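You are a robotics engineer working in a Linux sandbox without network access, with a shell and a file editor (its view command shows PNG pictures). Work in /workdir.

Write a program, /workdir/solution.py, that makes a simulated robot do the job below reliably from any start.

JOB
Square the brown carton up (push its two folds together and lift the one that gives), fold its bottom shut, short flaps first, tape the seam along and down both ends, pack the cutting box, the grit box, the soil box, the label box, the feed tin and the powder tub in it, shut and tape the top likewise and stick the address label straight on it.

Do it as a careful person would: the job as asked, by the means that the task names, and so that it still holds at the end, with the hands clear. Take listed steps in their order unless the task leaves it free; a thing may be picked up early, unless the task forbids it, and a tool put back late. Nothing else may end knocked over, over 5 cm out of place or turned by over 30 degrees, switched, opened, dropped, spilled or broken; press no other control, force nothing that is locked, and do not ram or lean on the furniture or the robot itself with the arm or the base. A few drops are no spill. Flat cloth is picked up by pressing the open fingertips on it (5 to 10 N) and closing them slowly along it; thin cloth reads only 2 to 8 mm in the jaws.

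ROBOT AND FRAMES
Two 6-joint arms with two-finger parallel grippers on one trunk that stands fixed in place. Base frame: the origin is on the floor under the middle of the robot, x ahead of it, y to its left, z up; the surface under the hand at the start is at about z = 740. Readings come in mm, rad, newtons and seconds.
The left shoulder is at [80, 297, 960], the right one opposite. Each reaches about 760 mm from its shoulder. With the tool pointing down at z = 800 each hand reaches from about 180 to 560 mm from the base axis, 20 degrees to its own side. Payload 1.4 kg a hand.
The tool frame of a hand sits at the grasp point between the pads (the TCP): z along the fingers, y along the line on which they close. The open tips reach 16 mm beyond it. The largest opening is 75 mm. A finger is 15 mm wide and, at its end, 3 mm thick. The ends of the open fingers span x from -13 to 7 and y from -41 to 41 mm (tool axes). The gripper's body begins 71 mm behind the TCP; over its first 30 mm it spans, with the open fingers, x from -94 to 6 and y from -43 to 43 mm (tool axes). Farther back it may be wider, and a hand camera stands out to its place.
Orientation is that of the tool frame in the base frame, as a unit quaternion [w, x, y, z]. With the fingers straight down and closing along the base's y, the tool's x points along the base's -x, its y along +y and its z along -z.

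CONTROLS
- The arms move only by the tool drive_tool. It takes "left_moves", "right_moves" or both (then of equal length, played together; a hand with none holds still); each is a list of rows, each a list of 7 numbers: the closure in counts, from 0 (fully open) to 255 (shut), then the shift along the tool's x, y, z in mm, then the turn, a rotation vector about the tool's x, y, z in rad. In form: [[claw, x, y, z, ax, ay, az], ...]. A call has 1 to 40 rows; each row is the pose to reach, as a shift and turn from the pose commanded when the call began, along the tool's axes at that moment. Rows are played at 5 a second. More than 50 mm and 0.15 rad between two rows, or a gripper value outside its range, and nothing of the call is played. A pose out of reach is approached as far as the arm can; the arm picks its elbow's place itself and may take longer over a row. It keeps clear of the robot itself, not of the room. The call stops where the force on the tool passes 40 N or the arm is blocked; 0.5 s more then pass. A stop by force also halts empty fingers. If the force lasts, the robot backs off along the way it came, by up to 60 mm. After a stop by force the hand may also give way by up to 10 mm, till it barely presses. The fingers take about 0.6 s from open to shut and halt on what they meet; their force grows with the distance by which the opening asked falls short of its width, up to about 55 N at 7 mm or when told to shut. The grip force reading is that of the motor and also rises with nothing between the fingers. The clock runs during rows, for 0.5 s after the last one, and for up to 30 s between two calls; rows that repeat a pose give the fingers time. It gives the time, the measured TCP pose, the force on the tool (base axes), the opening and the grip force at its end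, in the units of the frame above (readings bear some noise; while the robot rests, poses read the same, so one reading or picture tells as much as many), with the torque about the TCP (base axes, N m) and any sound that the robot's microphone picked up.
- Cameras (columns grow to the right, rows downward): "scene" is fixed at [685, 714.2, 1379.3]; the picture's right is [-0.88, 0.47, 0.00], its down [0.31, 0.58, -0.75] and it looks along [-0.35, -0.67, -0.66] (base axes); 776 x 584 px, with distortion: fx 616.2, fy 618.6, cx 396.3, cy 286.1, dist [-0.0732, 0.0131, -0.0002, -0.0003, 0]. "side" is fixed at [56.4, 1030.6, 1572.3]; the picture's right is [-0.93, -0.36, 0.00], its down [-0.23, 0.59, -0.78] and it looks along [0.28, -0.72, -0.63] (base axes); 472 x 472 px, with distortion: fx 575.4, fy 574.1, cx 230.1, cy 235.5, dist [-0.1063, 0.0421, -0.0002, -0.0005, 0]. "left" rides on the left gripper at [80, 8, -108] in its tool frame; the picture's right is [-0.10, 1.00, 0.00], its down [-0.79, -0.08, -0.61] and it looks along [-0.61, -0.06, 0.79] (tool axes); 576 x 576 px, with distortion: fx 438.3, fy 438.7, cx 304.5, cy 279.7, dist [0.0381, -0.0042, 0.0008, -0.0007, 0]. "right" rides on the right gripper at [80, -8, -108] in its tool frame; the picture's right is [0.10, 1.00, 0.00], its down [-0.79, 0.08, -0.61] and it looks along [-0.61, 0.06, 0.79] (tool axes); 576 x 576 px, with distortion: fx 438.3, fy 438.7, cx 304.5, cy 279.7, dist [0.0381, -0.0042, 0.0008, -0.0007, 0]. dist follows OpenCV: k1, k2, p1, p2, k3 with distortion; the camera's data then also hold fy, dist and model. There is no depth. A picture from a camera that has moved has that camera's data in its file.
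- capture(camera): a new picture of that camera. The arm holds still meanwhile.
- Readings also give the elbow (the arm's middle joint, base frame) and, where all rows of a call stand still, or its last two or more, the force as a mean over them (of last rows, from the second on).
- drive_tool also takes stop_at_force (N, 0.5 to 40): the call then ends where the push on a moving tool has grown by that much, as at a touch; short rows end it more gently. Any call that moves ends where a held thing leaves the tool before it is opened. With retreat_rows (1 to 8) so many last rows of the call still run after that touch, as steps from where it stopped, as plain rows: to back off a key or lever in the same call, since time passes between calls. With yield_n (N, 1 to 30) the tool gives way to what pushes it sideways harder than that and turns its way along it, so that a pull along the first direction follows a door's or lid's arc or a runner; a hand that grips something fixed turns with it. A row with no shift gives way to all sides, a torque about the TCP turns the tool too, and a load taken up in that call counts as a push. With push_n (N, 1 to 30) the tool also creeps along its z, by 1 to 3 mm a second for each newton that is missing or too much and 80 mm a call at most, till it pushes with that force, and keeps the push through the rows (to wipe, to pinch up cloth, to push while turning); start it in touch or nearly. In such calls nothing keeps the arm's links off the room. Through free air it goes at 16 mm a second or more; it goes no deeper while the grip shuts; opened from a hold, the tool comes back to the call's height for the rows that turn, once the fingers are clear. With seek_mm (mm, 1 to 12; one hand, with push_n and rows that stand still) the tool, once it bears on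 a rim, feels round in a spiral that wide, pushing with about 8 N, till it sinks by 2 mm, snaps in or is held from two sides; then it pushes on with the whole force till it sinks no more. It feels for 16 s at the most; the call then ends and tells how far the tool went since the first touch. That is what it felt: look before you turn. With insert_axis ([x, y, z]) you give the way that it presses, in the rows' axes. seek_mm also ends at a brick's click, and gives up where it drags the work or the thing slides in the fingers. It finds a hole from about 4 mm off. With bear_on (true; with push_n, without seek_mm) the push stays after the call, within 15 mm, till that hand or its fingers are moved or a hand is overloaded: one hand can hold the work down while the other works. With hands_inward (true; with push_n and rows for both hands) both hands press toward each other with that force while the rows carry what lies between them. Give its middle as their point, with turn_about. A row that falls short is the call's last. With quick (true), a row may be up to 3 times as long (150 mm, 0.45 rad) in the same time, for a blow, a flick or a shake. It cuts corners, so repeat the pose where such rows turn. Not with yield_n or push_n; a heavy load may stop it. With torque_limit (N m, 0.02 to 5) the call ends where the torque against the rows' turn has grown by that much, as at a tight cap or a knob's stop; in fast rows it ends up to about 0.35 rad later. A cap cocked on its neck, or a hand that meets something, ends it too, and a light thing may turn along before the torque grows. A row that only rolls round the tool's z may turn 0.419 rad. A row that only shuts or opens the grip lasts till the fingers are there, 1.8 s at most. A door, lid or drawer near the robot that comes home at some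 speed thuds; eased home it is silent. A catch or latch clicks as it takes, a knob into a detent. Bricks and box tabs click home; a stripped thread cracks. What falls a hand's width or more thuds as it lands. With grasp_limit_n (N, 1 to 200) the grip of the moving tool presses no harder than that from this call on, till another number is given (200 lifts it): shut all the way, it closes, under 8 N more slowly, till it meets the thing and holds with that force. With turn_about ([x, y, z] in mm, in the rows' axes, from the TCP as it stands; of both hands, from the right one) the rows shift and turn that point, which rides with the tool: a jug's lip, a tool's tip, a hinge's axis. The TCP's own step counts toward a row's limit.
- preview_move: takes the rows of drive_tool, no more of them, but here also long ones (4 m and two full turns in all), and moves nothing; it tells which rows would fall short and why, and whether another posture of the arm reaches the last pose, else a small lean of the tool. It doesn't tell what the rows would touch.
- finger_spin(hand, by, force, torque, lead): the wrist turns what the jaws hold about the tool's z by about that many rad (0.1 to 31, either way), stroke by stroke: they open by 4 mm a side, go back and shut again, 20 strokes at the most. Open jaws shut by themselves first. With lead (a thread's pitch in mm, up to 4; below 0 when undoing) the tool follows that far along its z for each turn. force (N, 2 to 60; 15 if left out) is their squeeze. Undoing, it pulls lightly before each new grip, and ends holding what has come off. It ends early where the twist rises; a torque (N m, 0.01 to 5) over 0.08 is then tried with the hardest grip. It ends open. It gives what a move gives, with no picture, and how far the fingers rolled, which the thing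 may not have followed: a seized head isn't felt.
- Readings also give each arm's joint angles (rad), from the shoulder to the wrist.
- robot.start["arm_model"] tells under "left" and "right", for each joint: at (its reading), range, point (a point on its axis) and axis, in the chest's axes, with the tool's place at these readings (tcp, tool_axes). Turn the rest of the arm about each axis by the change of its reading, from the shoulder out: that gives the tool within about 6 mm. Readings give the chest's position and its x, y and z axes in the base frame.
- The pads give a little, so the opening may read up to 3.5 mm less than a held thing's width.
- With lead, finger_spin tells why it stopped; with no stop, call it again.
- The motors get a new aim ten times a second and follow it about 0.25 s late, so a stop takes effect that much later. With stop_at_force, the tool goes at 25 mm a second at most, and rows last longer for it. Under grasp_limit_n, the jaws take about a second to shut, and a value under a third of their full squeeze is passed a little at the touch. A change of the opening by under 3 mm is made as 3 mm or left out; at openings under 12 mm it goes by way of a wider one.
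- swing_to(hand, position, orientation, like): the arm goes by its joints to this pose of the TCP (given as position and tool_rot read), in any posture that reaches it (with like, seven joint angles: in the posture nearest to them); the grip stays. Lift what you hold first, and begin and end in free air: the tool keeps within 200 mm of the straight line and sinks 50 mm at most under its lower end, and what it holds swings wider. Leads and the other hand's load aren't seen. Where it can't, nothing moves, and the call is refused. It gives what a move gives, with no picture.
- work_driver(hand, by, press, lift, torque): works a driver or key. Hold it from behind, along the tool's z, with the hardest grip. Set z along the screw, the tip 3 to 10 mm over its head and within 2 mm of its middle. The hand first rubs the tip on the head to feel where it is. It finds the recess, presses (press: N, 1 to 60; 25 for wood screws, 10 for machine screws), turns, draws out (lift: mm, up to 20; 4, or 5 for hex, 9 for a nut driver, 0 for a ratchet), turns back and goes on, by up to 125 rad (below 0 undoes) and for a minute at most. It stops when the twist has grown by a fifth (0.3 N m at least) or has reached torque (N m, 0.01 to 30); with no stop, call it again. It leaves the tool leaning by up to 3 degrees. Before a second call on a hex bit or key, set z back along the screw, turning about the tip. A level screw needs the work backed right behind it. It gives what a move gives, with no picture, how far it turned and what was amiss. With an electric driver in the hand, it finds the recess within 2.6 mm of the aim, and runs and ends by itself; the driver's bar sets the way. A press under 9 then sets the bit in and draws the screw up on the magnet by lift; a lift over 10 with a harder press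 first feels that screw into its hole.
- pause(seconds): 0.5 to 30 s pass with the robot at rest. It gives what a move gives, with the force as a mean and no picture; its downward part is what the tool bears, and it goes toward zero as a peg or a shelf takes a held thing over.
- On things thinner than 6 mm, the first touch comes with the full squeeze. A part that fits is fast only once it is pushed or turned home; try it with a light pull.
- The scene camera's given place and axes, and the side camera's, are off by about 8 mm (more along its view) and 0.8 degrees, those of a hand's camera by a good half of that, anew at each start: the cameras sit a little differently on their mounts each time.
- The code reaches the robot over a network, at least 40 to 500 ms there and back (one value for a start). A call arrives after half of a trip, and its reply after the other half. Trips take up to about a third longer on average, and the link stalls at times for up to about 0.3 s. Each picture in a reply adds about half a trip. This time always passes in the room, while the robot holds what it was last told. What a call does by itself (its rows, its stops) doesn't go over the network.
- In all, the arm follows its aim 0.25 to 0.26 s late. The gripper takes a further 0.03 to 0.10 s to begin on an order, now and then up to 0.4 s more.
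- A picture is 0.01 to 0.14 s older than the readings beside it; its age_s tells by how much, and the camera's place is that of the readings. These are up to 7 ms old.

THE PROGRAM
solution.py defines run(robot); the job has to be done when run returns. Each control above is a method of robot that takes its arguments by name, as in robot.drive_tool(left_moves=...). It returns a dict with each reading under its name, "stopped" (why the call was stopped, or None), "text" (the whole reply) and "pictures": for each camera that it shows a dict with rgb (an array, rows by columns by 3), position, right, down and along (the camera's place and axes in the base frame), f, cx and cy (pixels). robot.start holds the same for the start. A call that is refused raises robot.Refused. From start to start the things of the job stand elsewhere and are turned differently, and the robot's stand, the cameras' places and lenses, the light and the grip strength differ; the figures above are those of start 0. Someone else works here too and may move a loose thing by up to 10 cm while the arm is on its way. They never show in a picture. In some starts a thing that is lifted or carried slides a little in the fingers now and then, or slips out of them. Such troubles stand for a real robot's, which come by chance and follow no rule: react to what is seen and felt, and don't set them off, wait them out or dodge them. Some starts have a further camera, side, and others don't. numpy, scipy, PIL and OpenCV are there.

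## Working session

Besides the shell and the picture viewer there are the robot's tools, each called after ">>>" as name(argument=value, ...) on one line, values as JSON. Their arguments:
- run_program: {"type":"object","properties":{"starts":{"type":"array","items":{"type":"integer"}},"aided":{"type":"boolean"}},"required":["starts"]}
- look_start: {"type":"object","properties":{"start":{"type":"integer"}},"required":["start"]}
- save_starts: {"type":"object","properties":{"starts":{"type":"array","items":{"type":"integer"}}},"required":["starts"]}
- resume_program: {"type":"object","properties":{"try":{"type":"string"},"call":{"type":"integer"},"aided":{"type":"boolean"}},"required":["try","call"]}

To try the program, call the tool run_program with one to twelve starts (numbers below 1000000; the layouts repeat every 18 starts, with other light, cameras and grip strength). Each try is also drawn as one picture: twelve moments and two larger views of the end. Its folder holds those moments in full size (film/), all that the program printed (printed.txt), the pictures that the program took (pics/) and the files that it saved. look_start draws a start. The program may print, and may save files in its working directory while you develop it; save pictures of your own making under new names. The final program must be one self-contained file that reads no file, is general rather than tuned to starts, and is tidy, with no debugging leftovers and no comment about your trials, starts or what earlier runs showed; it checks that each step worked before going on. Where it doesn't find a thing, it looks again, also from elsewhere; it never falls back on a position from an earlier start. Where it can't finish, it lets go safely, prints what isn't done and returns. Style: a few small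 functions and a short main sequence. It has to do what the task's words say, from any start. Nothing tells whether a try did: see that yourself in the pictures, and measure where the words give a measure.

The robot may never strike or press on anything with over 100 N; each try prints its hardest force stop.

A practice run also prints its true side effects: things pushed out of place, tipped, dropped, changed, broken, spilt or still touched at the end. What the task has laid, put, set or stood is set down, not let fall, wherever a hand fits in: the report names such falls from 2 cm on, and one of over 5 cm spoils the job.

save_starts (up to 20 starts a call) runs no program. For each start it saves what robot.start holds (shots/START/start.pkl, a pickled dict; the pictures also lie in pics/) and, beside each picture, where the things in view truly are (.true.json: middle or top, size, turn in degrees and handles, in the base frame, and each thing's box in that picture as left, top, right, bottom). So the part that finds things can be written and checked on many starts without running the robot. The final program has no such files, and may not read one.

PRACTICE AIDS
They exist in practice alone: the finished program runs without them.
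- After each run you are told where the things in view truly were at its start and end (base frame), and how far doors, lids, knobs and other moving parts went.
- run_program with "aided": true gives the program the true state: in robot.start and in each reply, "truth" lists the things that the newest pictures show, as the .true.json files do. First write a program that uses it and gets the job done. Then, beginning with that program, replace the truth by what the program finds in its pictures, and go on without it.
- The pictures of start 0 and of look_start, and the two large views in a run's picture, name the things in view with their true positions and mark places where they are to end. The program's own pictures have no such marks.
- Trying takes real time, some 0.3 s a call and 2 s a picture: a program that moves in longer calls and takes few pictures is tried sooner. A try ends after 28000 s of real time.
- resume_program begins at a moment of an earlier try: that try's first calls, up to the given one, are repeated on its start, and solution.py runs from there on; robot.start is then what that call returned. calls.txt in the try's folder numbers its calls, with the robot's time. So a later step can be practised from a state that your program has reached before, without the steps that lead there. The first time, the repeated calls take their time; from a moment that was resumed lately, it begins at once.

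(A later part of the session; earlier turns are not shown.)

```bash
cd /workdir; cat src/b_arm.py src/c_model.py
```

```text
# ---------------------------------------------------------------- moving the arms

class Arm:
    """One arm: where it truly is, where it is meant to be, and the command that puts it there."""

    def __init__(self, hand, error):
        self.hand, self.side = hand, SIDE[hand]
        self.error = error              # joint zeros, place of the foot, seat of the camera
        self.width, self.force = 75., np.zeros(3)
        self.point = TIP                # where the force acts, in the tool's frame
        self.load = []                  # balls round what is held
        self.weight, self.centre = 0., TIP
        self.sense, self.trim = np.zeros(6), np.zeros(6)

    def take(self, reply):
        w, x, y, z = reply[self.hand + '_tool_rot']
        self.read = pose(reply[self.hand + '_position'], Rotation.from_quat([x, y, z, w]).as_matrix())
        self.opening, self.felt = reply[self.hand + '_width'], A(reply[self.hand + '_ft_force'])

    @property
    def bent(self):
        q = joints(self.hand, self.read)[0]
        frames = links(self.hand, q)
        return q + sag(frames) - GIVE * self.torque(frames, self.force, self.point)

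    def torque(self, frames, force, point):
        return torques(frames, apply(frames[-1], point), force) + torques(frames, apply(frames[-1], self.centre), self.weight * Z)

    @property
    def T(self):
        return moved(links(self.hand, self.bent + self.error[:6])[-1], self.error[6:9])

    def angles(self, T, force=np.zeros(3), point=None):
        """The readings that belong to a true pose, the lead that makes a force there, and the margin to the limits."""
        T = moved(T, -self.error[6:9])
        q, margin = joints(self.hand, T)
        frames = links(self.hand, q)
        torque = self.torque(frames, force, self.point if point is None else point)
        q = q - self.error[:6] - sag(frames) + GIVE * torque
        lead = torque / STIFFNESS
        return q, lead, np.minimum(np.minimum(q + lead - LOW, HIGH - q - lead).min(-1), np.maximum(margin, 0) * 3 + margin)

    def balls(self, width=None):
        return np.vstack([hull(self.hand, self.width if width is None else width)] + [(6, *b) for b in self.load])

    def forget(self):
        """After a stop the robot takes the measured pose for its command."""
        self.raw, self.aim = self.read, self.T
        self.force, self.sense, self.trim = np.zeros(3), np.zeros(6), np.zeros(6)

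    def commands(self, path, forces):
        """Joint commands along a path that make up for the joints' errors, friction and softness."""
        q, lead, _ = self.angles(path, forces)
        last, rows = self.angles(self.aim, self.force)[0], []
        for now, push in zip(q, lead):
            step, last = now - last, now
            self.trim = self.trim * np.exp(-np.abs(step) / np.where(step * self.trim < 0, .003, .1))
            self.sense = np.clip(self.sense + step / .003, -1, 1)
            rows.append(now + push + FRICTION * self.sense + self.trim)
        return np.clip(rows, LOW + .01, HIGH - .01)


class Rig:
    """The robot, moved by true poses and by the forces that the hands are to exert."""

    def __init__(self, robot):
        self.robot, self.error = robot, np.zeros(42)
        self.errors = {name: self.error[slot] for name, slot in SLOTS.items()}
        self.fixed = [name for name in robot.start['pictures'] if name not in HANDS]
        self.arms = [Arm(hand, self.errors[hand]) for hand in HANDS]
        self.left, self.right = self.arms
        self.take(robot.start)
        for arm in self.arms:
            self.zero(arm)

    def take(self, reply):
        self.clock = reply.get('clock', getattr(self, 'clock', 0))
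        for arm in self.arms:
            if arm.hand + '_position' in reply:
                arm.take(reply)

    def call(self, name, **arguments):
        reply = getattr(self.robot, name)(**arguments)
        self.take(reply)
        return reply

    def other(self, arm):
        return self.right if arm is self.left else self.left

    def shoot(self, name):
        return Shot(self, name, self.call('capture', camera=name)['pictures'][name])

    def wait(self, seconds):
        self.call('pause', seconds=float(np.clip(seconds, .5, 30)))

    def zero(self, arm):
        """Makes the robot's command known by setting it to the pose that is read."""
        T = arm.read
        x, y, z, w = Rotation.from_matrix(ori(T)).as_quat()
        try:
            self.call('swing_to', hand=arm.hand, position=pos(T).tolist(), orientation=[w, x, y, z])
            arm.unsure = False
        except self.robot.Refused:
            arm.unsure = True
        arm.forget()
        arm.raw = T

    def send(self, commands, widths=None, **options):
        """Plays joint commands {arm: rows}, with more rows where the steps are long. Tells why it stopped, if it did."""
        poses = {arm: np.concatenate([[arm.raw], links(arm.hand, q)[-1]]) for arm, q in commands.items()}
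        steps = np.max([np.maximum(norm(np.diff(pos(T), axis=0)) / 46, apart(ori(T[1:]), ori(T[:-1])) / 8)
                        for T in poses.values()], axis=0)
        index, part = A([(i, (k + 1) / n) for i, n in enumerate(np.floor(steps).astype(int) + 1) for k in range(n)]).T
        for first in range(0, len(index), 40):
            i, moves, ends = index[first:first + 40].astype(int), {}, {}
            for arm, T in poses.items():
                rows = between(T[i], T[i + 1], part[first:first + 40])
                ends[arm], rows = rows[-1], inv(arm.raw) @ rows
                width = widths[arm][i] if widths else np.full(len(i), arm.width)
                moves[arm.hand + '_moves'] = np.c_[np.clip(255 * (1 - width / 75), 0, 255), pos(rows), rotvec(ori(rows))].tolist()
            reply = self.call('drive_tool', **moves, **options)
            for arm in poses:
                arm.raw = ends[arm]
            if reply['stopped']:
                return self.after_stop(reply, commands, widths, i)
            if 'out of reach' in reply['text']:
                for arm in poses:
                    self.zero(arm)
                return 'out of reach'

    def after_stop(self, reply, commands, widths, index):
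        """A stop slackens both arms: renews the push of one that stood still, and goes on if nothing was amiss."""
        for arm in self.arms:
            arm.raw = arm.read
        row = re.search(r'stopped in row (\d+)', reply['text'])
        rest = slice(index[int(row[1]) - 1 if row else -1], None)
        still = {arm: arm.commands(A([arm.aim] * 2), arm.force) for arm in self.arms if arm not in commands and arm.force.any()}
        harmless = 'left the tool' in reply['text'] and not any(arm.load for arm in commands)
        if not harmless:
            for arm in commands:
                arm.forget()
        if still:
            self.send(still)
        if harmless:
            return self.send({arm: q[rest] for arm, q in commands.items()}, widths and {arm: w[rest] for arm, w in widths.items()})
        return reply['stopped']

    def move(self, paths, forces=None, speed=150, rest=0, widths=None, **options):
        """Moves arms together along {arm: poses}; the {arm: forces} that they exert and their widths change from pose to pose."""
        keys, states = {}, {}
        for arm, path in zip(paths, np.broadcast_arrays(*[np.reshape(path, (-1, 4, 4)) for path in paths.values()])):
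            keys[arm] = np.concatenate([[arm.aim], path])
            states[arm] = np.tile(np.r_[arm.force, arm.width], (len(keys[arm]), 1))
            states[arm][1:, :3], states[arm][1:, 3] = (forces or {}).get(arm, arm.force), (widths or {}).get(arm, arm.width)
        spans = np.max([np.max([norm(np.diff(apply(T, arm.point), axis=0)) / speed,
                                apart(ori(T[1:]), ori(T[:-1])) / min(38, 12 + speed / 5),
                                norm(np.diff(states[arm], axis=0) / (12, 12, 12, 25))], axis=0) for arm, T in keys.items()], axis=0)
        clock = np.r_[0, np.cumsum(spans + 1e-6)]
        count = int(np.ceil(clock[-1] * 5))
        u = np.interp(np.arange(1, count + rest + 1) / count * clock[-1], clock, np.arange(len(clock)))
        i = np.minimum(u.astype(int), len(spans) - 1)
        commands, openings = {}, {}
        for arm, T in keys.items():
            state = states[arm][i] + (u - i)[:, None] * (states[arm][i + 1] - states[arm][i])
            commands[arm], openings[arm] = arm.commands(between(T[i], T[i + 1], u - i, arm.point), state[:, :3]), state[:, 3]
            arm.aim, arm.force, arm.width = T[-1], state[-1, :3], state[-1, 3]
        return self.send(commands, openings, **options)

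    def grip(self, arm, width, **options):
        arm.width = width
        return self.move({arm: arm.aim}, rest=3, **options)

    def settle(self, *arms, within=1., tries=4):
        """Corrects what is left of the position error of hands that touch nothing."""
        for _ in range(tries):
            commands = {}
            for arm in arms:
                if max(norm(apply(arm.T, arm.point) - apply(arm.aim, arm.point)), 2 * apart(ori(arm.T), ori(arm.aim))) > within:
                    now = joints(arm.hand, arm.read)[0]
                    want, lead, _ = arm.angles(arm.aim, arm.force)
                    short, lag = want - now, joints(arm.hand, arm.raw)[0] - now - lead
                    way = np.sign(short)
                    lag = np.where(np.abs(short) > .0008, way * np.maximum(way * lag, .75 * FRICTION), lag - short)
                    arm.sense = np.clip(lag / FRICTION, -1, 1)
                    arm.trim = np.clip(lag - FRICTION * arm.sense, -.04, .04)
                    commands[arm] = arm.commands(A([arm.aim] * 2), arm.force)
            if not commands or self.send(commands):
                return

    def room(self, arm, q, balls, boxes, partner=None):
        """The free distance round each ball of an arm: to the boxes, and to the other arm at a pose (False: leave it out)."""
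        centres = ball_centres(arm.hand, q, balls)
        room = clearance(centres, [PLATFORM, *COLUMNS] + boxes)
        local = apply(inv(links(arm.hand, q)[1])[..., None, :, :], centres)
        own = norm(local - np.clip(local[..., 2:], 0, 264) * Z) - 45
        room = np.where(balls[:, 0] > 3, np.minimum(room, own), room)
        if partner is not False:
            other = self.other(arm)
            theirs = other.balls()
            theirs = theirs[theirs[:, 4] > 4]
            points = ball_centres(other.hand, joints(other.hand, other.aim if partner is None else partner)[0], theirs)
            squares = (centres ** 2).sum(-1)[..., None] - 2 * centres @ points.T + (points ** 2).sum(-1)
            bulk = theirs[:, 4] + 8 + 10 * (theirs[:, 0] < 4) + 10 * (balls[:, :1] < 4)
            room = np.minimum(room, (np.sqrt(np.abs(squares)) - bulk).min(-1))
        return room - balls[:, 4]

    def strain(self, arm, poses, boxes, force=np.zeros(3), width=None, partner=None, point=None):
        """A cost for each pose: near 0 with room to spare, over 20 at a joint's limit or in a collision."""
        point = arm.point if point is None else point
        q, _, margin = arm.angles(poses, force, point)
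        cost = (np.maximum(0, .22 - margin) / .09) ** 2 + 50 * (margin < .02)
        balls = arm.balls(width)
        reach = np.where(balls[:, 0] < 6, 200, np.hypot(balls[:, 1] - point[0], balls[:, 3] - point[2]))
        balls, need, fit = balls[reach > 22], np.minimum(20, reach[reach > 22] / 5), margin > 0
        if fit.any():
            room = (self.room(arm, q[fit] + arm.error[:6], balls, boxes, partner) / need).min(-1)
            cost[fit] += 8 * np.maximum(0, 1 - room) ** 2 + 12 * (room < 0)
        return cost

    def travel(self, arm, goal, boxes, speed=200, rest=0):
        """Takes an arm round the boxes and the other arm to a pose."""
        ends = A([arm.aim, goal])
        lifts = [moved(ends, lift * Z - back * ends[:, :3, 2]) for lift, back in ((0, 60), (70, 0), (140, 0), (130, 80), (240, 0))]
        spots = [pose((x, y * arm.side, z), turn(Y, -50) @ DOWN) for x in (330, 450) for y in (150, 380) for z in (1000, 1150)]
        nodes, margin = joints(arm.hand, np.concatenate([ends, *lifts, spots]))
        nodes = np.vstack([np.clip(nodes[:2], LOW, HIGH), nodes[2:][margin[2:] > .05]])
        balls = arm.balls()
        need = np.minimum(22, self.room(arm, nodes[:2], balls, boxes) - 1)
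        origin = ball_centres(arm.hand, nodes[:2], balls)

        def leg(i, j):
            size = np.abs(nodes[i] - nodes[j]).max()
            return np.linspace(nodes[i], nodes[j], int(size / .04) + 2)

        def cost(i, j):
            q = leg(i, j)
            gone = norm(ball_centres(arm.hand, q, balls)[:, None] - origin)
            lack = np.minimum(22, (need + gone / 6).min(1)) - self.room(arm, q, balls, boxes)
            return ((np.maximum(0, lack.max(-1)) / 7) ** 3).sum()

        queue, done = [(0, True, (0,))], set()
        while True:
            total, checked, route = heapq.heappop(queue)
            if route[-1] in done:
                continue
            if not checked:
                heapq.heappush(queue, (total + cost(*route[-2:]), True, route))
            elif route[-1] == 1:
                break
            else:
                done.add(route[-1])
                for j in set(range(len(nodes))) - done:
                    heapq.heappush(queue, (total + .1 + norm((nodes[j] - nodes[route[-1]]) * [1, 1, 1, .6, .6, .3]), False, route + (j,)))
        path = links(arm.hand, np.vstack([leg(i, j)[1:] for i, j in zip(route, route[1:])]))[-1]
        path[-1] = goal
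        stopped = self.move({arm: path}, speed=speed, rest=rest)
        if arm.unsure:
            self.zero(arm)
            stopped = self.move({arm: goal})
        return stopped


def smoothest(orientations, costs, stiffness=1.):
    """Picks one orientation for each stage so that their costs and the turns between them are least."""
    keep = [np.argsort(c)[:500] for c in costs]
    options = [np.broadcast_to(orientations, (len(costs),) + orientations.shape[-3:][-3:])[i][k] for i, k in enumerate(keep)]
    total, back = costs[0][keep[0]], []
    for before, now, c, k in zip(options, options[1:], costs[1:], keep[1:]):
        turns = 3 - now.reshape(-1, 9) @ before.reshape(-1, 9).T
        ways = total + 15 * stiffness * turns
        back.append(ways.argmin(1))
        total = ways.min(1) + c[k]
    picks = [total.argmin()]
    for b in back[::-1]:
        picks.insert(0, b[picks[0]])
    return A([o[i] for o, i in zip(options, picks)]), max(c[k[i]] for c, k, i in zip(costs, keep, picks))


# ---------------------------------------------------------------- the carton's build

LENGTH, WIDTH, HEIGHT, FLAP, CARD = 240., 170., 101., 86., 3.5


class Carton:
    """x runs along the long walls, z along the tube. The flaps are counted +x, +y, -x, -y, first at the +z end."""

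    def __init__(self, T, corner=90., flaps=(0,) * 8):
        self.T, self.corner, self.flaps = T, corner, A(flaps, float)

    def but(self, **changes):
        return Carton(**{**vars(self), **changes})

    def folded(self, angles):
        flaps = self.flaps.copy()
        flaps[list(angles)] = list(angles.values())
        return self.but(flaps=flaps)

    def wall(self, k):
        """A wall's frame: at its middle, x outward, z along the tube."""
        across = times(turn(Z, self.corner), X)
        middle, out = (WIDTH / 2 * across, Y) if k % 2 else (LENGTH / 2 * X, np.cross(across, Z))
        sign = 1 if k % 4 < 2 else -1
        return self.T @ pose(sign * (middle + CARD / 2 * out), axes(Z, sign * out))

    def flap(self, k):
        """A flap's frame: at the middle of its crease, x outward, z toward its free edge."""
        end = pose(R=turn(X, 180. * (k > 3))) @ pose((0, 0, HEIGHT / 2 - (0 if k % 2 else 4)))
        return self.wall(k) @ end @ pose(R=turn(Y, -(self.flaps[..., k])))

    def panels(self):
        spans = (WIDTH, LENGTH) * 4
        walls = [box(self.wall(k), (CARD, spans[k], HEIGHT - (0 if k % 2 else 8))) for k in range(4)]
        return walls + [box(self.flap(k) @ pose(FLAP / 2 * Z), (CARD, spans[k] - 6, FLAP)) for k in range(8)]
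```

```bash
cd /workdir; cat src/d_calib.py src/e_see.py
```

```text
# ---------------------------------------------------------------- cameras, and what they tell about the arms' errors

def nudge(x):
    return pose(x[..., :3], rot(x[..., 3:6]))


class Shot:
    """A picture, freed of distortion, with the place of its camera."""

    def __init__(self, rig, name, picture):
        self.name, self.error = name, rig.errors[name]
        self.K = A([[picture['f'], 0, picture['cx']], [0, picture.get('fy', picture['f']), picture['cy']], [0, 0, 1]])
        maps = cv2.initUndistortRectifyMap(self.K, A(picture.get('dist', [0] * 5), float), None, self.K, picture['rgb'].shape[1::-1], cv2.CV_32F)
        self.rgb = cv2.remap(picture['rgb'], *maps, cv2.INTER_CUBIC, borderMode=cv2.BORDER_REPLICATE)
        self.seat = pose(picture['position'], np.column_stack([picture[k] for k in ('right', 'down', 'along')]))
        if name in HANDS:
            arm = getattr(rig, name)
            self.q, self.seat, self.opening = arm.bent, inv(arm.read) @ self.seat, arm.opening
            arm.seat = self.seat
        self.T = self.place(self.error)

    def place(self, error):
        if self.name not in HANDS:
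            return self.seat @ nudge(error)
        return moved(links(self.name, self.q + error[..., :6])[-1], error[..., 6:9]) @ nudge(error[..., 9:]) @ self.seat

    def rays(self, pixels):
        return np.c_[pixels, np.ones(len(pixels))] @ inv(self.K).T

    def project(self, points):
        """Pixels of points; those behind the camera come out far beyond the picture."""
        M = (self.K @ inv(self.T)[:3]).astype(points.dtype)
        local = (points.reshape(-1, 3) @ M[:, :3].T + M[:, 3]).reshape(points.shape)
        return local[..., :2] / np.maximum(local[..., 2:], 1)

    def clear(self):
        """Where the picture is not covered by the camera's own hand."""
        mask = np.full(self.rgb.shape[:2], 255, np.uint8)
        if self.name in HANDS:
            mask[450:] = 0
            for side in (-1, 1):
                finger = A([(x, side * (self.opening / 2 + y), z) for z, back, thick in FINGER for x in (back, 6) for y in (0, thick)])
                cv2.fillConvexPoly(mask, cv2.convexHull(self.project(apply(self.T @ inv(self.seat), finger)).astype(np.int32)), 0)
        return ndimage.minimum_filter(mask, 25)


def find_features(shots):
    sift = cv2.SIFT_create(1500, contrastThreshold=.02)
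    for s in shots:
        points, looks = sift.detectAndCompute(cv2.cvtColor(s.rgb, cv2.COLOR_RGB2GRAY), s.clear())
        s.spots, s.looks = s.rays(A([p.pt for p in points]) - .25), np.sqrt(looks / looks.sum(1, keepdims=True))


def cross_rays(origins, ways, groups):
    """For each group of rays the point nearest to them all."""
    across = EYE - unit(ways)[:, :, None] * unit(ways)[:, None]
    left, right = np.zeros((groups.max() + 1, 3, 3)), np.zeros((groups.max() + 1, 3))
    np.add.at(left, groups, across)
    np.add.at(right, groups, times(across, origins))
    return times(inv(left + 1e-7 * EYE), right)


def look_alikes(s, t):
    gaps = np.sqrt(np.maximum(2 - 2 * s.looks @ t.looks.T, 0))
    best, two = gaps.argmin(1), np.partition(gaps, 1, axis=1)
    mine = np.flatnonzero((gaps.argmin(0)[best] == np.arange(len(best))) & (two[:, 0] < np.minimum(.8 * two[:, 1], .5)))
    return mine, best[mine]


def tracks(shots, matches, tolerance):
    """Features seen in three or more shots, as arrays of shot, feature and ray."""
    firsts, pairs = np.cumsum([0] + [len(s.spots) for s in shots]), []
    for (i, j), (a, b) in matches.items():
        if len(a) < 8:
            continue
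        s, t = shots[i], shots[j]
        ways = np.vstack([s.spots[a] @ ori(s.T).T, t.spots[b] @ ori(t.T).T])
        origins, groups = np.repeat([pos(s.T), pos(t.T)], len(a), 0), np.tile(np.arange(len(a)), 2)
        points = cross_rays(origins, ways, groups)
        good = (angle(points[groups] - origins, ways).reshape(2, -1).max(0) < tolerance)
        good &= (points[:, 2] > 600) & (points[:, 0] > 150) & (np.abs(points).max(1) < 1300)
        a, b = a[good], b[good]
        if tolerance > 1:
            agreed = cv2.findEssentialMat(s.spots[a, :2], t.spots[b, :2], EYE, cv2.RANSAC, .999, .002)[1] if len(a) > 14 else None
            if agreed is None or agreed.sum() < 15:
                continue
            a, b = a[agreed[:, 0] > 0], b[agreed[:, 0] > 0]
        pairs.append(np.c_[firsts[i] + a, firsts[j] + b])
    if not pairs:
        raise Failed('the cameras find nothing to go by')
    pairs = np.vstack(pairs)
    graph = sparse.coo_matrix((np.ones(len(pairs)), pairs.T), shape=(firsts[-1],) * 2)
    group, shot = sparse.csgraph.connected_components(graph, directed=False)[1], np.repeat(np.arange(len(shots)), np.diff(firsts))
    sizes = np.bincount(group)
    good = ((sizes >= 3) & (np.bincount(np.unique(np.c_[group, shot], axis=0)[:, 0]) == sizes))[group]
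    return shot[good], np.unique(group[good], return_inverse=True)[1], np.vstack([s.spots for s in shots])[good]


ARM_DOUBT = np.r_[np.radians([1.5, 1.5, 1.5, 3, 3, 3]), [7] * 3, [3.5] * 3, [.007] * 3]
DOUBT = np.r_[ARM_DOUBT, ARM_DOUBT, np.tile([10] * 3 + [.014] * 3, 2)]
SLOTS = {'left': slice(0, 15), 'right': slice(15, 30), 'scene': slice(30, 36), 'side': slice(36, 42)}


LEVELS = TABLE + A([0, 12, 24, 38, 40, 75])     # the table, the flat carton, the boxes' tops, the label
LEVEL_DOUBT = A([1.5, 3, 1.2, 1.2, 1.2, 1.5])


def levels_of(points):
    """For each feature the known level surface that it lies on, and how sure that is."""
    tilts = A(list(itertools.product(np.arange(-.036, .037, .004), np.arange(-.018, .019, .003), np.arange(-18, 19))))
    heights = np.c_[points[:, :2] - (450, 100), np.ones(len(points))]
    near = np.exp(-((np.arange(700, 860)[:, None] + .5 - LEVELS) / (LEVEL_DOUBT + .8)) ** 2 / 2) / (LEVEL_DOUBT + .8)
    crowd = (norm(points[:, None] - points) < 30).sum(1)
    bins = np.clip(points[:, 2] + tilts @ heights.T - 700, 0, 159).astype(int)
    best = (near.max(1)[bins] @ crowd ** -.5 * np.exp(-norm(tilts / (.09, .04, 45)) ** 2)).argmax()
    print('   level', tilts[best] * (1000, 1000, 1))  # DEV
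    level = near.argmax(1)[bins[best]]
    return LEVELS[level], (near.max(1)[bins[best]] > .15) / LEVEL_DOUBT[level] ** 2 / crowd ** .5


def adjust(shots, errors, seen, scales, level=False):
    """Bundle adjustment of the arms' and cameras' errors, with some slack for each shot."""
    shot, spot, rays = seen
    count, places = len(shots), A([s.T for s in shots])
    points = cross_rays(pos(places)[shot], times(ori(places)[shot], rays), spot)
    stiff = np.r_[DOUBT, np.concatenate([np.repeat([.8, .002] if s.name in HANDS else [.05, 1e-4], 3) for s in shots])] ** -2.
    chain = np.hstack([np.zeros((6 * count, 42)), np.eye(6 * count)])
    heights, sure = levels_of(points) if level else (0, 0)
    for scale in scales:
        slack = []
        for i, s in enumerate(shots):
            due, near = s.place(s.error), s.place(s.error + 1e-4 * np.eye(len(s.error)))
            chain[6 * i:6 * i + 6, SLOTS[s.name]] = np.c_[pos(near) - pos(due), rotvec(ori(near) @ ori(due).T)].T / 1e-4
            slack += [pos(places[i]) - pos(due), rotvec(ori(places[i]) @ ori(due).T)]
        back, arms = ori(places)[shot].swapaxes(1, 2), points[spot] - pos(places)[shot]
        local = times(back, arms)
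        depth = np.maximum(local[:, 2:], 20)
        miss = 440 * (rays - local / depth)[:, :2]
        by_point = 440 / depth[..., None] * (back[:, :2] - (local / depth)[:, :2, None] * back[:, 2:])
        by_shot = np.concatenate([-by_point, by_point @ skew(arms)], 2)
        weight = (1 / (1 + (miss ** 2).sum(1) / scale ** 2) / max(.7, scale / 3) ** 2)[:, None, None]
        shot_side, point_side = by_shot.swapaxes(1, 2) * weight, by_point.swapaxes(1, 2) * weight
        U, u, V, v = np.zeros((count, 6, 6)), np.zeros((count, 6)), np.zeros((len(points), 3, 3)), np.zeros(points.shape)
        for total, index, part in ((U, shot, shot_side @ by_shot), (u, shot, times(shot_side, miss)),
                                   (V, spot, point_side @ by_point), (v, spot, times(point_side, miss))):
            np.add.at(total, index, part)
        V[:, 2, 2] += sure
        v[:, 2] += sure * (heights - points[:, 2])
        V, W = inv(V + 1e-4 * EYE), np.zeros((count, len(points), 6, 3))
        W[shot, spot] = shot_side @ by_point
        WV, W = (M.swapaxes(1, 2).reshape(6 * count, -1) for M in (W @ V, W))
        step = np.linalg.solve(chain.T @ (sparse.block_diag(U).toarray() - WV @ W.T) @ chain + np.diag(stiff),
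                               chain.T @ (u.ravel() - WV @ v.ravel()) - stiff * np.concatenate([errors, *slack]))
        errors += step[:42]
        shifts = (chain @ step).reshape(-1, 6)
        points += times(V, v - (W.T @ shifts.ravel()).reshape(-1, 3))
        places = pose(pos(places) + shifts[:, :3], rot(shifts[:, 3:]) @ ori(places))
    for s, T in zip(shots, places):
        s.T = T
    sound = norm(miss) < 1
    print('   adjust', len(points), np.median(norm(miss)).round(2), np.bincount(shot[sound], minlength=count))  # DEV
    return points[(np.bincount(spot[sound], minlength=len(points)) >= 3) & (V[:, 2, 2] < 2)]


def calibrate(rig, shots):
    find_features(shots)
    matches = {(i, j): look_alikes(shots[i], shots[j]) for i, j in itertools.combinations(range(len(shots)), 2)}
    adjust(shots, rig.error, tracks(shots, matches, 5), (30, 15, 8, 4, 2, 1, 1))
    seen = tracks(shots, matches, .2)
    adjust(shots, rig.error, seen, (4, 2, 1, .7))
    return adjust(shots, rig.error, seen, (4, 2, 1, .7, .7), level=True)


SURVEY = {'left': ((6, 23, 97, 75, -13, -91), (22, 34, 98, 74, -58, -88), (24, -2, 149, 24, -59, -93),
                   (-17, -24, 123, 72, 18, -103), (-56, 16, 105, 31, 1, -69), (-39, 48, 53, 75, 20, 36),
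                   (-15, 16, 92, 70, -17, 80), (29, -18, 114, 69, -12, 79), (-23, -21, 156, -3, 28, 92),
                   (-41, 6, 137, 14, 57, 106), (-63, -3, 133, 56, 57, 101), (-52, 31, 103, 64, 53, 66)),
          'right': ((52, -22, 134, 38, -3, 85), (0, -9, 147, 3, 34, 82), (-29, 14, 134, 39, 68, 83),
                    (-22, 26, 86, 73, 1, 79), (33, 14, 118, 65, -50, -74), (64, 3, 134, 14, -46, -72),
                    (59, 15, 122, -5, -25, -106), (47, 43, 78, 65, -62, -56), (41, 28, 68, 66, 15, -91),
                    (49, 41, 44, 75, -16, -51), (21, 32, 88, 60, 47, 36), (43, 27, 78, 64, -20, 86))}


def park(rig, arm, boxes):
    rig.travel(arm, links(arm.hand, np.radians([12 * arm.side, -35, 112, 70, 0, 0]))[-1], boxes, speed=260)


def survey(rig):
    """Pictures of the table from all cameras, with the hands in many postures well above it."""
    unknown, shots = [box(pose((450, 0, 790)), (900, 1600, 140)), box(pose((780, 0, 900)), (400, 1600, 400))], []
    park(rig, rig.left, unknown)
    for arm in (rig.right, rig.left):
        for q in np.radians(SURVEY[arm.hand]):
            rig.travel(arm, links(arm.hand, q)[-1], unknown, speed=260, rest=1)
            shots.append(rig.shoot(arm.hand))
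        park(rig, arm, unknown)
    return shots + [rig.shoot(name) for name in rig.fixed]


# ---------------------------------------------------------------- finding things by the outlines of their colours

# Hue, and the range of saturation over which a pixel comes to count as this colour.
TINTS = {'card': (-55, .06, .3), 'tape': (-54, .42, .56), 'gun': (-146, .1, .4), 'soil box': (-46, .25, .65), 'feed tin': (-79, .2, .7),
         'powder tub': (19, .1, .4), 'label box': (139, .1, .35), 'cutting box': (-124, .1, .45)}


def colour_map(shot, colour):
    """How much each pixel is of a colour, from 0 to 1; for white, its brightness."""
    if not hasattr(shot, 'maps'):
        logs = np.log(cv2.GaussianBlur(shot.rgb, (0, 0), .7).astype(np.float32) + 8)
        tint = logs[..., ::2] - logs[..., 1:2]
        for radius in (.3, .2):
            some = tint[::4, ::4].reshape(-1, 2)
            tint -= np.median(some[norm(some) <= max(radius, np.percentile(norm(some), 5))], axis=0)
        shot.hue, shot.chroma, shot.hidden = heading(tint), norm(tint), shot.clear() == 0
        shot.maps = {'white': (logs.mean(2) - shot.chroma) / .6, 'grit box': np.where(shot.chroma < .25, logs.mean(2) / .6, np.nan)}
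    if colour not in shot.maps:
        hue, low, high = TINTS[colour]
        shot.maps[colour] = np.clip((shot.chroma - low) / (high - low), 0, 1) * np.clip(2 - np.abs(shot.hue - hue) / 11, 0, 1)
    return shot.maps[colour]


def outline(colour, T, size, count=3):
    """Points round a rectangle or, for one size, a disc in the xy plane of T, and their outward directions."""
    if len(size) == 1:
        outs = times(turn(Z, np.arange(0, 360, 90 / count)), X)
        points = outs * size[0] / 2
    else:
        outs = np.repeat([X, Y, -X, -Y], count, 0)
        points = (outs + np.tile(np.linspace(-.8, .8, count), 4)[:, None] * np.cross(Z, outs)) * (*size, 0) / 2
    back = ori(T).swapaxes(-1, -2)
    return colour, points @ back + pos(T)[..., None, :], outs @ back


def contrast(shots, outlines, gap):
    """For each of a batch of models the sum of the colour steps across its outlines, and how many were in view."""
    total = seen = 0
    for colour, points, outs in outlines:
        pairs = np.stack([points - gap * outs, points + gap * outs]).astype(np.float32)
        for shot in shots:
            sharp = colour_map(shot, colour)
            soft = cv2.GaussianBlur(sharp, (0, 0), np.clip(.35 * gap * shot.K[0, 0] / norm(points[0, 0] - pos(shot.T)), .5, 8))
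            soft[shot.hidden] = np.nan
            pixels = shot.project(pairs).reshape(2 * len(points), -1, 2)
            inner, outer = cv2.remap(soft, pixels, None, cv2.INTER_LINEAR, borderValue=np.nan).reshape(pairs.shape[:-1])
            total, seen = total + np.nansum(np.clip(inner - outer, -1, 1), 1), seen + np.isfinite(inner - outer).sum(1)
    return total, seen


def fit(shots, model, guess, spread, step, gaps=(12, 7, 4, 2.5, 1.6), doubt=np.inf):
    """The numbers within `spread` of a guess for which a model's outlines fit best, and the mean colour step there.

    `step` is the change of each number that moves the outlines by about 1 mm.
    """
    random, guess, spread, step = np.random.default_rng(0), A(guess, float), A(spread, float), A(step, float)
    count = int(np.clip(np.prod(1 + 1.6 * spread / (gaps[0] * step)), 300, 15000))
    tries = np.vstack([guess, guess + spread * random.uniform(-1, 1, (count, len(guess)))])
    for gap in np.repeat(gaps, 2):
        total, seen = contrast(shots, model(tries), gap)
        score = total - ((tries - guess) / doubt) ** 2 @ np.ones(len(guess))
        order, leaders = np.argsort(-score), []
        while len(order) and len(leaders) < gap:
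            kin = norm((tries[order] - tries[order[0]]) / step) < 2.5 * gap
            leaders.append(tries[order[kin][:4]].mean(0))
            order = order[~kin]
        best = score.argmax()
        tries = np.repeat(leaders, 400 // len(leaders), 0)
        tries = np.vstack([leaders, tries + .45 * gap * step * (spread > 0) * random.normal(size=tries.shape)])
    return tries[0], total[best] / (seen[best] + 10)


def flat_pose(numbers, height):
    """Level frames from rows of x, y and heading."""
    return pose(numbers[..., :3] * (1, 1, 0) + height * Z, turn(Z, numbers[..., 2]))


def goods_outlines(name, T):
    length, width, height = GOODS[name][0]
    top = moved(T, height / 2 * Z)
    if length == width:
        return [outline(name, moved(top, -down * Z), (length,)) for down in (0, 10)]
    if name not in TINTS:
        return [outline(name, top, (length - 8, .78 * width))]
    return [outline('white', top, (length - 8, .78 * width))] + [outline(name, moved(top, -down * Z), (length, width)) for down in (0, height)]


def gun_outlines(T):
    """Round the frame of the gun's middle."""
    roll, handle = (T @ pose(point - GUN_MIDDLE) for point in ((-104, 58, 22), (-230, 33, 0)))
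    return [outline('gun', roll, (73,)), outline('card', roll, (106,))] + [outline('gun', moved(handle, up * Z), (126, 22), 5) for up in (-13, 13)]


def carton_outlines(carton):
    return [outline('card', b.T @ pose(R=axes(X, Y)), 2 * b.half[1:]) for b in carton.panels()]


def resting(carton):
    """The carton raised or lowered on to the table."""
    lowest = np.min([b.T[..., 2, 3] - np.abs(b.T[..., 2, :3]) @ b.half for b in carton.panels()], axis=0)
    return carton.but(T=moved(carton.T, (TABLE - lowest)[..., None] * Z))


def fit_carton(shots, carton, shift=110, swing=30, corner=0, flaps=0):
    """The carton as it is seen, given how far its place, heading, corner and flaps may be from what is expected."""
    def varied(n):
        T = pose(n[..., :3] * (1, 1, 0), turn(Z, n[..., 2]) @ ori(carton.T))
        return resting(Carton(T, n[..., 3], n[..., 4:]))
    guess, spread = np.r_[pos(carton.T)[:2], 0, carton.corner, carton.flaps], np.r_[shift, shift, swing, corner, flaps + np.zeros(8)]
    step = np.r_[1, 1, .45, .5, [.8] * 8]
    model = lambda n: carton_outlines(varied(n))
    rough = fit(shots, model, guess, spread * (np.arange(12) < 3), step, (18, 10))[0]
    numbers, quality = fit(shots, model, rough, np.r_[8, 8, 4, spread[3:]], step, (7, 4, 2.5, 1.6), np.r_[[np.inf] * 3, spread[3:] + 1])
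    return varied(numbers), quality


def find_board(points):
    """The sloping board, from the features that lie above the other things."""
    high = points[(points[:, 2] > TABLE + 50) & (points[:, 0] > 450)]
    back = high[:, 0] - (high[:, 2] - 873) * np.tan(np.radians(28))
    on = np.abs(back - np.median(back)) < 20
    if on.sum() < 10:
        raise Failed('the board is not seen')
    slope, at = np.polyfit(high[on, 1], back[on], 1)
    low, top = high[on, 1].min(), high[on, 1].max()
    face = pose((at + slope * (low + top) / 2, (low + top) / 2, 873), turn(Z, -np.degrees(slope)) @ turn(Y, 28.))
    return box(face @ pose(30 * X), (60, max(430, 840 - (top - low)), 304))
```

```bash
cd /workdir; cat src/f_square.py src/g_turn.py
```

```text
# ---------------------------------------------------------------- squaring up

TIP_CORNERS = A([(x, y, 16) for x in (-8, 6) for y in (-3, 3)], float)


def lying(fold, across, corner):
    """The carton on its long wall with its left fold at `fold`, opened to `corner`."""
    R = axes(np.cross(across, Z), across)
    return Carton(pose(fold + R @ (LENGTH / 2 * X + WIDTH / 2 * A([cos(corner), sin(corner), 0])), R), corner)


def folds(carton):
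    """The left and the right fold of a lying carton."""
    half = LENGTH / 2 * X + WIDTH / 2 * A([cos(carton.corner), sin(carton.corner), 0])
    return apply(carton.T, -half), apply(carton.T, half)


def leading_edge(R, way):
    """The point of the shut fingertips that is foremost along a way."""
    ahead = TIP_CORNERS @ times(R.swapaxes(-1, -2), way)[..., None]
    weights = np.exp(2 * (ahead - ahead.max(-2, keepdims=True)))
    return (weights * TIP_CORNERS).sum(-2) / weights.sum(-2)


def fingertip_path(rig, arm, stages, stiffness=1., partner=None, turns=ORIENTATIONS):
    """Poses for the shut fingertips through stages of (place, force, boxes, cost of each orientation)."""
    costs = []
    for i, (place, force, boxes, liking) in enumerate(stages):
        liking = liking + np.zeros(len(turns))
        cost, fair = liking + 100., liking < 25
        poses = placed(place, turns[fair], leading_edge(turns[fair], unit(force)))
        cost[fair] = liking[fair] + rig.strain(arm, poses, boxes, force, 0, False if partner is None else partner[i], TIP)
        costs.append(cost)
    turns, rig.worst = smoothest(turns, costs, stiffness)
    return placed(A([s[0] for s in stages]), turns, leading_edge(turns, unit(A([s[1] for s in stages]))))


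def pointing(direction, slack):
    return (angle(ORIENTATIONS[:, :, 2], direction) / slack) ** 2


def poking(way, height):
    """How ill each orientation suits a poke at a height, with the fingertips on the table."""
    edge = times(ORIENTATIONS, leading_edge(ORIENTATIONS, way))
    rise = edge[:, 2] - (ORIENTATIONS[:, 2] @ TIP_CORNERS.T).min(-1)
    behind = times(ORIENTATIONS, leading_edge(ORIENTATIONS, way)) @ way - (ORIENTATIONS @ A([(-17, -6, 0), (-17, 6, 0), (6, -6, 0), (6, 6, 0)]).T).transpose(0, 2, 1).dot(way).max(-1)
    return ((rise - height) / .7) ** 2 + np.maximum(0, 4 - behind) ** 2


def level_jaws(closing, leans):
    """Orientations that point down, close along the given level directions and lean round them."""
    closing = np.reshape(closing, (-1, 1, 3))
    z = times(rot(np.radians(leans)[:, None] * closing), -Z)
    return np.concatenate([axes(z, np.cross(way * closing, z)).reshape(-1, 3, 3) for way in (1, -1)])


def crowding(frames, points, room, need):
    """How badly points that ride on each of the frames lack free room round them."""
    low = apply(frames[:, None], A(points, float)) * (1, 1, 0) + (TABLE + 20) * Z
    return (np.maximum(0, need - clearance(low, room, table=False).min(1)) / 5) ** 2


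def elbow_room(flat, room):
    """A place near the flat carton's own that is handy for the arms and leaves room at its folds."""
    steps = A(list(itertools.product(range(-120, 71, 10), range(-140, 91, 10), range(-8, 29, 4))), float)
    frames = pose(pos(flat.T) + steps * (1, 1, 0), turn(Z, steps[:, 2]) @ ori(flat.T))
    x, y, yaw = frames[:, 0, 3], frames[:, 1, 3], heading(-frames[:, :3, 2])
    cost = norm(steps / (60, 60, 15)) + (np.maximum(0, np.abs(x - 400) - 25) / 45) ** 2 + (np.maximum(0, np.abs(y + 150) - 30) / 25) ** 2
    cost += (np.maximum(0, np.abs(yaw + 3) - 5) / 6) ** 2
    outline = [(a, 0, b) for a in np.linspace(-205, 205, 21) for b in np.linspace(-137, 137, 13) if abs(a) == 205 or abs(b) == 137]
    best = np.argsort(cost)[:2500]
    cost, frames = cost[best], frames[best]
    cost += crowding(frames, outline, room, 16) + crowding(between(flat.T, frames, np.full(len(best), .5)), outline, room, 4)
    cost += crowding(frames, [(a, 0, b) for a in (-225, 225) for b in (-30, 0, 30)], room, 28)
    return flat.but(T=frames[cost.argmin()])


def drag(rig, flat, goal, room):
    """Slides the flat carton with two spread fingertips on its middle."""
    arm, boxes = rig.right, room + flat.panels()
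    frames = between(flat.T, goal.T, (0, .5, 1))
    turns = level_jaws(times(turn(Z, np.arange(-60, 61, 20)), flat.T[:3, 0] * (1, 1, 0)), np.arange(-30, 31, 10))
    paths = frames[:, None] @ inv(flat.T) @ placed(pos(flat.T) * (1, 1, 0) + (TABLE + 13) * Z, turns, TIP)
    costs = sum(rig.strain(arm, T, room, -10 * Z, 70, point=TIP) for T in paths) + (angle(turns[:, :, 2], -Z) / 30) ** 2
    path = paths[:, costs.argmin()]
    arm.width, arm.point = 70, TIP
    rig.travel(arm, moved(path[0], 25 * Z), boxes)
    pull = 4 * unit(pos(goal.T) - pos(flat.T)) - 10 * Z
    rig.move({arm: path[[0, 0, 1, 2, 2]]}, {arm: [0 * Z, -10 * Z, pull, pull, 0 * Z]}, speed=50)
    rig.move({arm: moved(path[2], 40 * Z)})


JAWS, LEAN = 56., 26.


def pocket(carton):
    """The right hand's pose at the right fold: one pad behind it and, once it has risen, the other fingertip on the upper wall."""
    across, corner = carton.T[:3, 0], carton.corner
    drop = np.interp(corner, (12, 34), (9, JAWS * sin(LEAN)))
    back = np.tan(np.radians(min(LEAN, 90 - corner)))
    tip = folds(carton)[1] + (CARD - drop) * Z + (CARD * sin(corner) - drop * back) * across
    return placed(tip, axes(-sin(LEAN) * across - cos(LEAN) * Z, np.cross(across, Z)), (-1, -JAWS / 2, 16))


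def touch_table(rig, arms, paths):
    """Lowers the fingertips from just over the table until they bear on it; tells how far below their aims that was."""
    rig.settle(*arms, within=1.5, tries=2)
    rig.move(paths, {arm: -3 * Z for arm in arms}, speed=25, rest=2)
    return [arm.aim[2, 3] - arm.T[2, 3] for arm in arms]


def on_table(T, width):
    """The pose lowered or raised until the fingertips just touch the table."""
    corners = TIP_CORNERS + np.sign(TIP_CORNERS) * Y * width / 2
    return moved(T, (TABLE - apply(T, corners)[:, 2].min()) * Z)


def opening_plan(rig, flat, room):
    """The carton's stages from flat to past square, and each hand's poses and forces."""
    left, right = rig.arms
    start, across = folds(flat)[0], unit(flat.T[:3, 0] * [1, 1, 0])
    corners = (2, 12, 34, 46, 58, 72, 88, 100)
    stages = [lying(start + (5 * (c > 40) - 5 + WIDTH * max(0, cos(34) - cos(min(c, 72)))) * across, across, c) for c in corners]
    near, far = np.moveaxis(A([folds(c) for c in stages]), 1, 0)
    push = A([27, 27, 12, 8, 6, 5, 4, 3])[:, None] * unit(near - far)
    push -= A([0, 0, 1, 3, 3, 4, 5, 7])[:, None] * A([cos(c) * across + sin(c) * Z for c in corners])
    resist = -(push @ across)[:, None] * across - A([7, 7, 2, 0, 0, 0, 0, 0])[:, None] * Z
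    near += A([0, 0, 0, 8, 13, 16, 18, 18])[:, None] * Z + A([0, 0, 0, 3, 2, 0, -4, -8])[:, None] * across
    likes = [poking(across, 3.5)] * 3 + [pointing(across - Z, 30)] * 5
    held = fingertip_path(rig, left, [(p, f, room + c.panels(), k) for p, f, c, k in zip(near, resist, stages, likes)], 3)
    left.width, left.point = 0, leading_edge(ori(held[0]), across)
    held = placed(near, ori(held), left.point)
    held[:3] = [on_table(T, 0) for T in held[:3]]
    lifted = A([pocket(c) for c in stages])
    right.width, right.point = JAWS, TIP
    lifted[0] = on_table(lifted[0], right.width)
    print('  open', round(rig.worst, 1), dirs(held[[0, -1]]), right.angles(lifted)[2].min().round(2))  # DEV
    return stages, {left: held, right: lifted}, {left: resist, right: push}


def at_stage(table, index):
    return {arm: rows[index] for arm, rows in table.items()}


def open_up(rig, flat, room):
    """Pushes the folds together and lifts the right one until the carton is past square. Gives None if it stays flat."""
    left, right = rig.arms
    stages, paths, forces = opening_plan(rig, flat, room)
    across, first = unit(flat.T[:3, 0] * [1, 1, 0]), at_stage(paths, 0)
    downs = {left: moved(first[left], -3 * across), right: moved(first[right], 14 * across)}
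    for arm, T in downs.items():
        rig.travel(arm, moved(T, 30 * Z), room + flat.panels())
    rig.move({arm: moved(T, 9 * Z) for arm, T in downs.items()}, speed=60)
    sunk = touch_table(rig, rig.arms, {arm: moved(T, -2 * Z) for arm, T in downs.items()})
    paths = {arm: moved(paths[arm], (-2 - depth) * Z) for arm, depth in zip(rig.arms, sunk)}
    paths[right][0, 2, 3] += 1.5
    rig.move({right: moved(paths[right][0], 13 * across)}, {right: 0 * Z}, speed=20)
    rig.settle(right, tries=2)
    rig.move(at_stage(paths, 0), {left: 2 * across - 3 * Z, right: -2 * across}, speed=25)
    rig.move(at_stage(paths, 0), at_stage(forces, 0)); brief(rig, 'squeeze')  # DEV

    def span():
        return norm(apply(left.T, left.point) - apply(right.T, (0, -JAWS / 2, 10)))

    shut = span()
    if shut > LENGTH + WIDTH - 20:
        rig.move(at_stage(paths, [1, 1, 2]), at_stage(forces, [1, 1, 2]), speed=30, rest=1); true_carton(rig, f'lift {span() - shut:.1f}', ['scene'])  # DEV
    if not shut - 70 < span() < shut - 6:
        if shut > LENGTH + WIDTH - 20 and span() > shut - 6:
            rig.move(at_stage(paths, [0, 0]), {arm: [f[2], 0 * Z] for arm, f in forces.items()}, speed=40)
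        rig.move({arm: moved(T, 50 * Z) for arm, T in downs.items()}, {arm: 0 * Z for arm in rig.arms}, speed=60)
        return None
    rig.move(at_stage(paths, slice(3, None)), at_stage(forces, slice(3, None)), speed=50); true_carton(rig, 'up', ['scene'])  # DEV
    rig.move({left: moved(left.aim, 40 * Z - 50 * across), right: right.aim}, {left: 0 * Z, right: -10 * Z - across}, speed=70)
    rig.travel(left, moved(left.aim, 130 * Z - 110 * across - 40 * X), room + stages[-1].panels())
    return stages[-1]


def set_creases(rig, carton, room, seconds):
    """With the right fold between the fingers, leans the carton well past square, holds it there and lets it spring back."""
    arm = rig.right
    start, across = folds(carton)[0], unit(carton.T[:3, 0] * [1, 1, 0])
    stages = [lying(start, across, c) for c in np.r_[np.linspace(carton.corner, 135, 4), np.linspace(135, 91, 4)[1:]]]
    forces = -A([9, 8, 6, 4, 3, 2, 0])[:, None] * Z
    path = A([pocket(c) for c in stages])
    if not arm.force.any():
        arm.width, arm.point = JAWS, TIP
        rig.travel(arm, moved(path[0], 20 * (across + Z)), room + carton.panels())
        rig.move({arm: path[0]}, speed=40)
    rig.move({arm: path[:4]}, {arm: forces[:4]}, speed=60)
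    rig.wait(seconds); true_carton(rig, 'bent', ['scene']); brief(rig, 'bent', arm)  # DEV
    rig.move({arm: path[4:]}, {arm: forces[4:]}, speed=60)
    rig.move({arm: moved(path[-1], A([12 * Z + 8 * across, 45 * (Z + across)]))})
    return stages[-1].but(corner=90.)

# ---------------------------------------------------------------- turning the carton between both hands

def work_spot(room):
    """A level frame, y along the seam, where the carton stands free and the hands reach it well."""
    spots = A(list(itertools.product(range(372, 443, 10), range(-100, 1, 10), range(130, 147, 4))), float)
    frames = pose(spots * (1, 1, 0), turn(Z, spots[:, 2] - 90))
    outline = [(a, b, 0) for a in np.linspace(-90, 90, 9) for b in np.linspace(-125, 125, 11) if abs(a) == 90 or abs(b) == 125]
    cost = norm((spots - (412, -60, 138)) / (15, 25, 5)) ** 2 + crowding(frames, outline, room, 35) / 3
    cost += crowding(frames, [(a, b, 0) for a in (-25, 25) for b in (-160, 150)], room, 22) / 3
    return frames[cost.argmin()]


def somersault(carton, place, degrees):
    """Stages from a carton on the table to one turned head over heels that stands at a place (a level frame, y along the seam)."""
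    stages = [carton]
    level = pose(pos(carton.T), axes(Z, np.cross(carton.T[:3, 0] * np.sign(carton.T[1, 0]), Z)))
    own = ori(level).T @ ori(carton.T)
    parts = np.linspace(0, 1, int(abs(degrees) / 22) + 1)
    for part, lift in [(p, 28) for p in parts] + [(1, -1)]:
        frame = between(level, place, part)
        now = carton.but(T=pose(pos(frame) * (1, 1, 0), ori(frame) @ turn(Y, part * degrees) @ own))
        lowest = min(b.T[2, 3] - np.abs(b.T[2, :3]) @ b.half for b in now.panels())
        stages.append(now.but(T=moved(now.T, (TABLE + lift - lowest) * Z)))
    return stages


def level_frame(carton):
    """The frame on the table under the carton whose y runs along the seam."""
    return pose(pos(carton.T) * (1, 1, 0), axes(Z, np.cross(seam_of(carton), Z)))


def end_paths(rig, frames, room):
    """Paths and directions for shut fingertips that bear on both end walls, on the y axis of each frame."""
    paths, ways, worst = {}, {}, 0
    for arm in rig.arms:
        ways[arm] = -arm.side * frames[:, :3, 1]
        places = pos(frames) - (LENGTH / 2 + CARD) * ways[arm]
        stages = [(p, 14 * w, room + [box(T, (380, LENGTH + 2 * CARD, 380))], pointing(w, 40)) for p, w, T in zip(places, ways[arm], frames)]
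        paths[arm] = fingertip_path(rig, arm, stages, 8)
        worst = max(worst, rig.worst)
        print('   end', arm.hand, round(rig.worst, 1), dirs(paths[arm]))  # DEV
    return worst, paths, ways


def squeeze(rig, paths, ways, boxes, force=14):
    for arm, path in paths.items():
        arm.width, arm.point = 0, TIP
        rig.travel(arm, moved(path[0], -22 * ways[arm][0]), boxes)
    rig.move({arm: moved(path[0], -7 * ways[arm][0]) for arm, path in paths.items()}, speed=50)
    rig.settle(*rig.arms, within=1.5, tries=2)
    rig.move(at_stage(paths, [0, 0]), {arm: [0 * Z, force * way[0]] for arm, way in ways.items()}, speed=30, rest=2)


def let_go(rig, paths, ways):
    rig.move({arm: [path[-1], moved(path[-1], 25 * (Z - ways[arm][-1]))] for arm, path in paths.items()}, dict.fromkeys(paths, 0 * Z), speed=60)


def slide(rig, carton, place, room):
    """Slides the standing carton to a place, between the fingertips of both hands."""
    frames = between(level_frame(carton), place, (0, .5, 1))
    _, paths, ways = end_paths(rig, moved(frames, (TABLE + 70) * Z), room)
    squeeze(rig, paths, ways, room + carton.panels(), 9)
    rig.move(paths, {arm: 9 * way for arm, way in ways.items()}, speed=60)
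    rig.settle(*rig.arms, within=3, tries=2)
    let_go(rig, paths, ways)
    return carton.but(T=place @ inv(frames[0]) @ carton.T)


def turn_over(rig, carton, place, room):
    """Holds the carton off its middle, so that it swings on its side as it is lifted, and rolls it on over its bottom edge."""
    plan = A([(0, -66, 108, 0), (.2, -50, 150, 0), (.5, -30, 196, 0), (.5, -26, 167, 3), (.5, 20, 173, 3), (.6, 90, 158, 2), (.8, 85, 120, 0), (1, 66, 80, 0)])
    frames = between(level_frame(carton), place, plan[:, 0])
    options = [end_paths(rig, frames @ pose(way * plan[:, 1:2] * X + (TABLE + plan[:, 2:3]) * Z), room) for way in (1, -1)]
    _, paths, ways = min(options, key=lambda o: o[0])
    forces = {arm: 14 * way - plan[:, 3:] * Z for arm, way in ways.items()}
    squeeze(rig, paths, ways, room + carton.panels()); brief(rig, 'squeezed')  # DEV
    for i in range(1, len(plan)):
        rig.move(at_stage(paths, i), at_stage(forces, i), speed=50); c = true_carton(rig, None)  # DEV
        print('     ', [min((apply(inv(c.wall(k)), apply(a.T, TIP)).round().tolist() for k in (0, 2)), key=norm) for a in rig.arms], pos(c.T).round(), round(apart(ori(c.T), ori(carton.T))), [a.felt.round() for a in rig.arms])  # DEV
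    let_go(rig, paths, ways)


def stand_up(rig, carton, place, room):
    """Pinches the upper flap at its left edge, with the right hand as a stop across from it, and stands the tube on end."""
    left, right = rig.arms
    stages = somersault(carton, place, 90)
    k = 1 if carton.T[2, 1] > 0 else 3
    F = carton.flap(k)
    side = np.sign(F[1, 1])
    choices = A(list(itertools.product((50, 58, 66), range(-20, 21, 10), (0, 6, 12))), float)
    tilts = np.r_[1, np.linspace(1, 0, len(stages) - 2), 0]
    paths = A([c.flap(k) @ pose(side * (LENGTH / 2 - 11) * Y + choices[:, :1] * Z, turn(X, side * choices[:, 1])
                                @ turn(Z, -side * tilt * choices[:, 2]) @ axes(-side * Y, -Z)) for c, tilt in zip(stages, tilts)])
    costs = A([rig.strain(left, T, room, width=26, partner=False, point=np.zeros(3)) for T in (*paths, paths[0] @ pose(-35 * Z))])
    best = (costs.max(0) + norm((choices - (66, 0, 0)) / (16, 20, 9)) ** 2).argmin()
    path, way = paths[:, best], -side * F[:3, 1]
    print('  pinch', costs[:, best].round(1), choices[best])  # DEV
    edge = apply(F, (-10, -side * (LENGTH / 2 + 2), 55))
    stop = fingertip_path(rig, right, [(edge, 0 * Z, room + carton.panels(), pointing(-Z, 20))])[0]
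    print('  stop', rig.worst, dirs([stop]))  # DEV
    left.width, left.point, right.width, right.point = 26, np.zeros(3), 0, TIP
    rig.travel(right, moved(stop, 18 * way), room + carton.panels())
    rig.travel(left, moved(path[0], -45 * way), room + carton.panels())
    rig.move({left: moved(path[0], -38 * way), right: moved(stop, 4 * way)}, speed=40)
    rig.settle(left, right, within=1.5, tries=2); brief(rig, 'before'); true_carton(rig, 'before')  # DEV
    rig.move({left: path[0], right: stop}, {left: 5 * way, right: -5 * way}, speed=35); brief(rig, 'in'); true_carton(rig, 'in')  # DEV
    rig.grip(left, 0); brief(rig, 'pinched')  # DEV
    rig.move({left: path[0], right: moved(stop, 50 * way + 20 * Z)}, {left: 0 * Z, right: 0 * Z})
    park(rig, right, room + carton.panels())
    left.weight, left.centre = 1.3, apply(inv(path[0]), pos(carton.T))
    for i in range(1, len(stages) - 1):
        rig.move({left: path[i]}, speed=100); c = true_carton(rig, None, keep=i % 2)  # DEV
        print('     ', apply(inv(c.flap(k)), pos(left.T)).round(), round(apart(ori(c.flap(k)), ori(stages[i].flap(k)))), round(c.corner), round(c.T[2, 3]), round(apart(ori(c.T), ori(stages[i].T))))  # DEV
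    left.weight = 0
    rig.move({left: path[-1]}, speed=40, rest=2); brief(rig, 'down')  # DEV
    rig.grip(left, 26)
    rig.move({left: moved(path[-1], -45 * path[-1][:3, 2])}, speed=60)
    return stages[-1]
```

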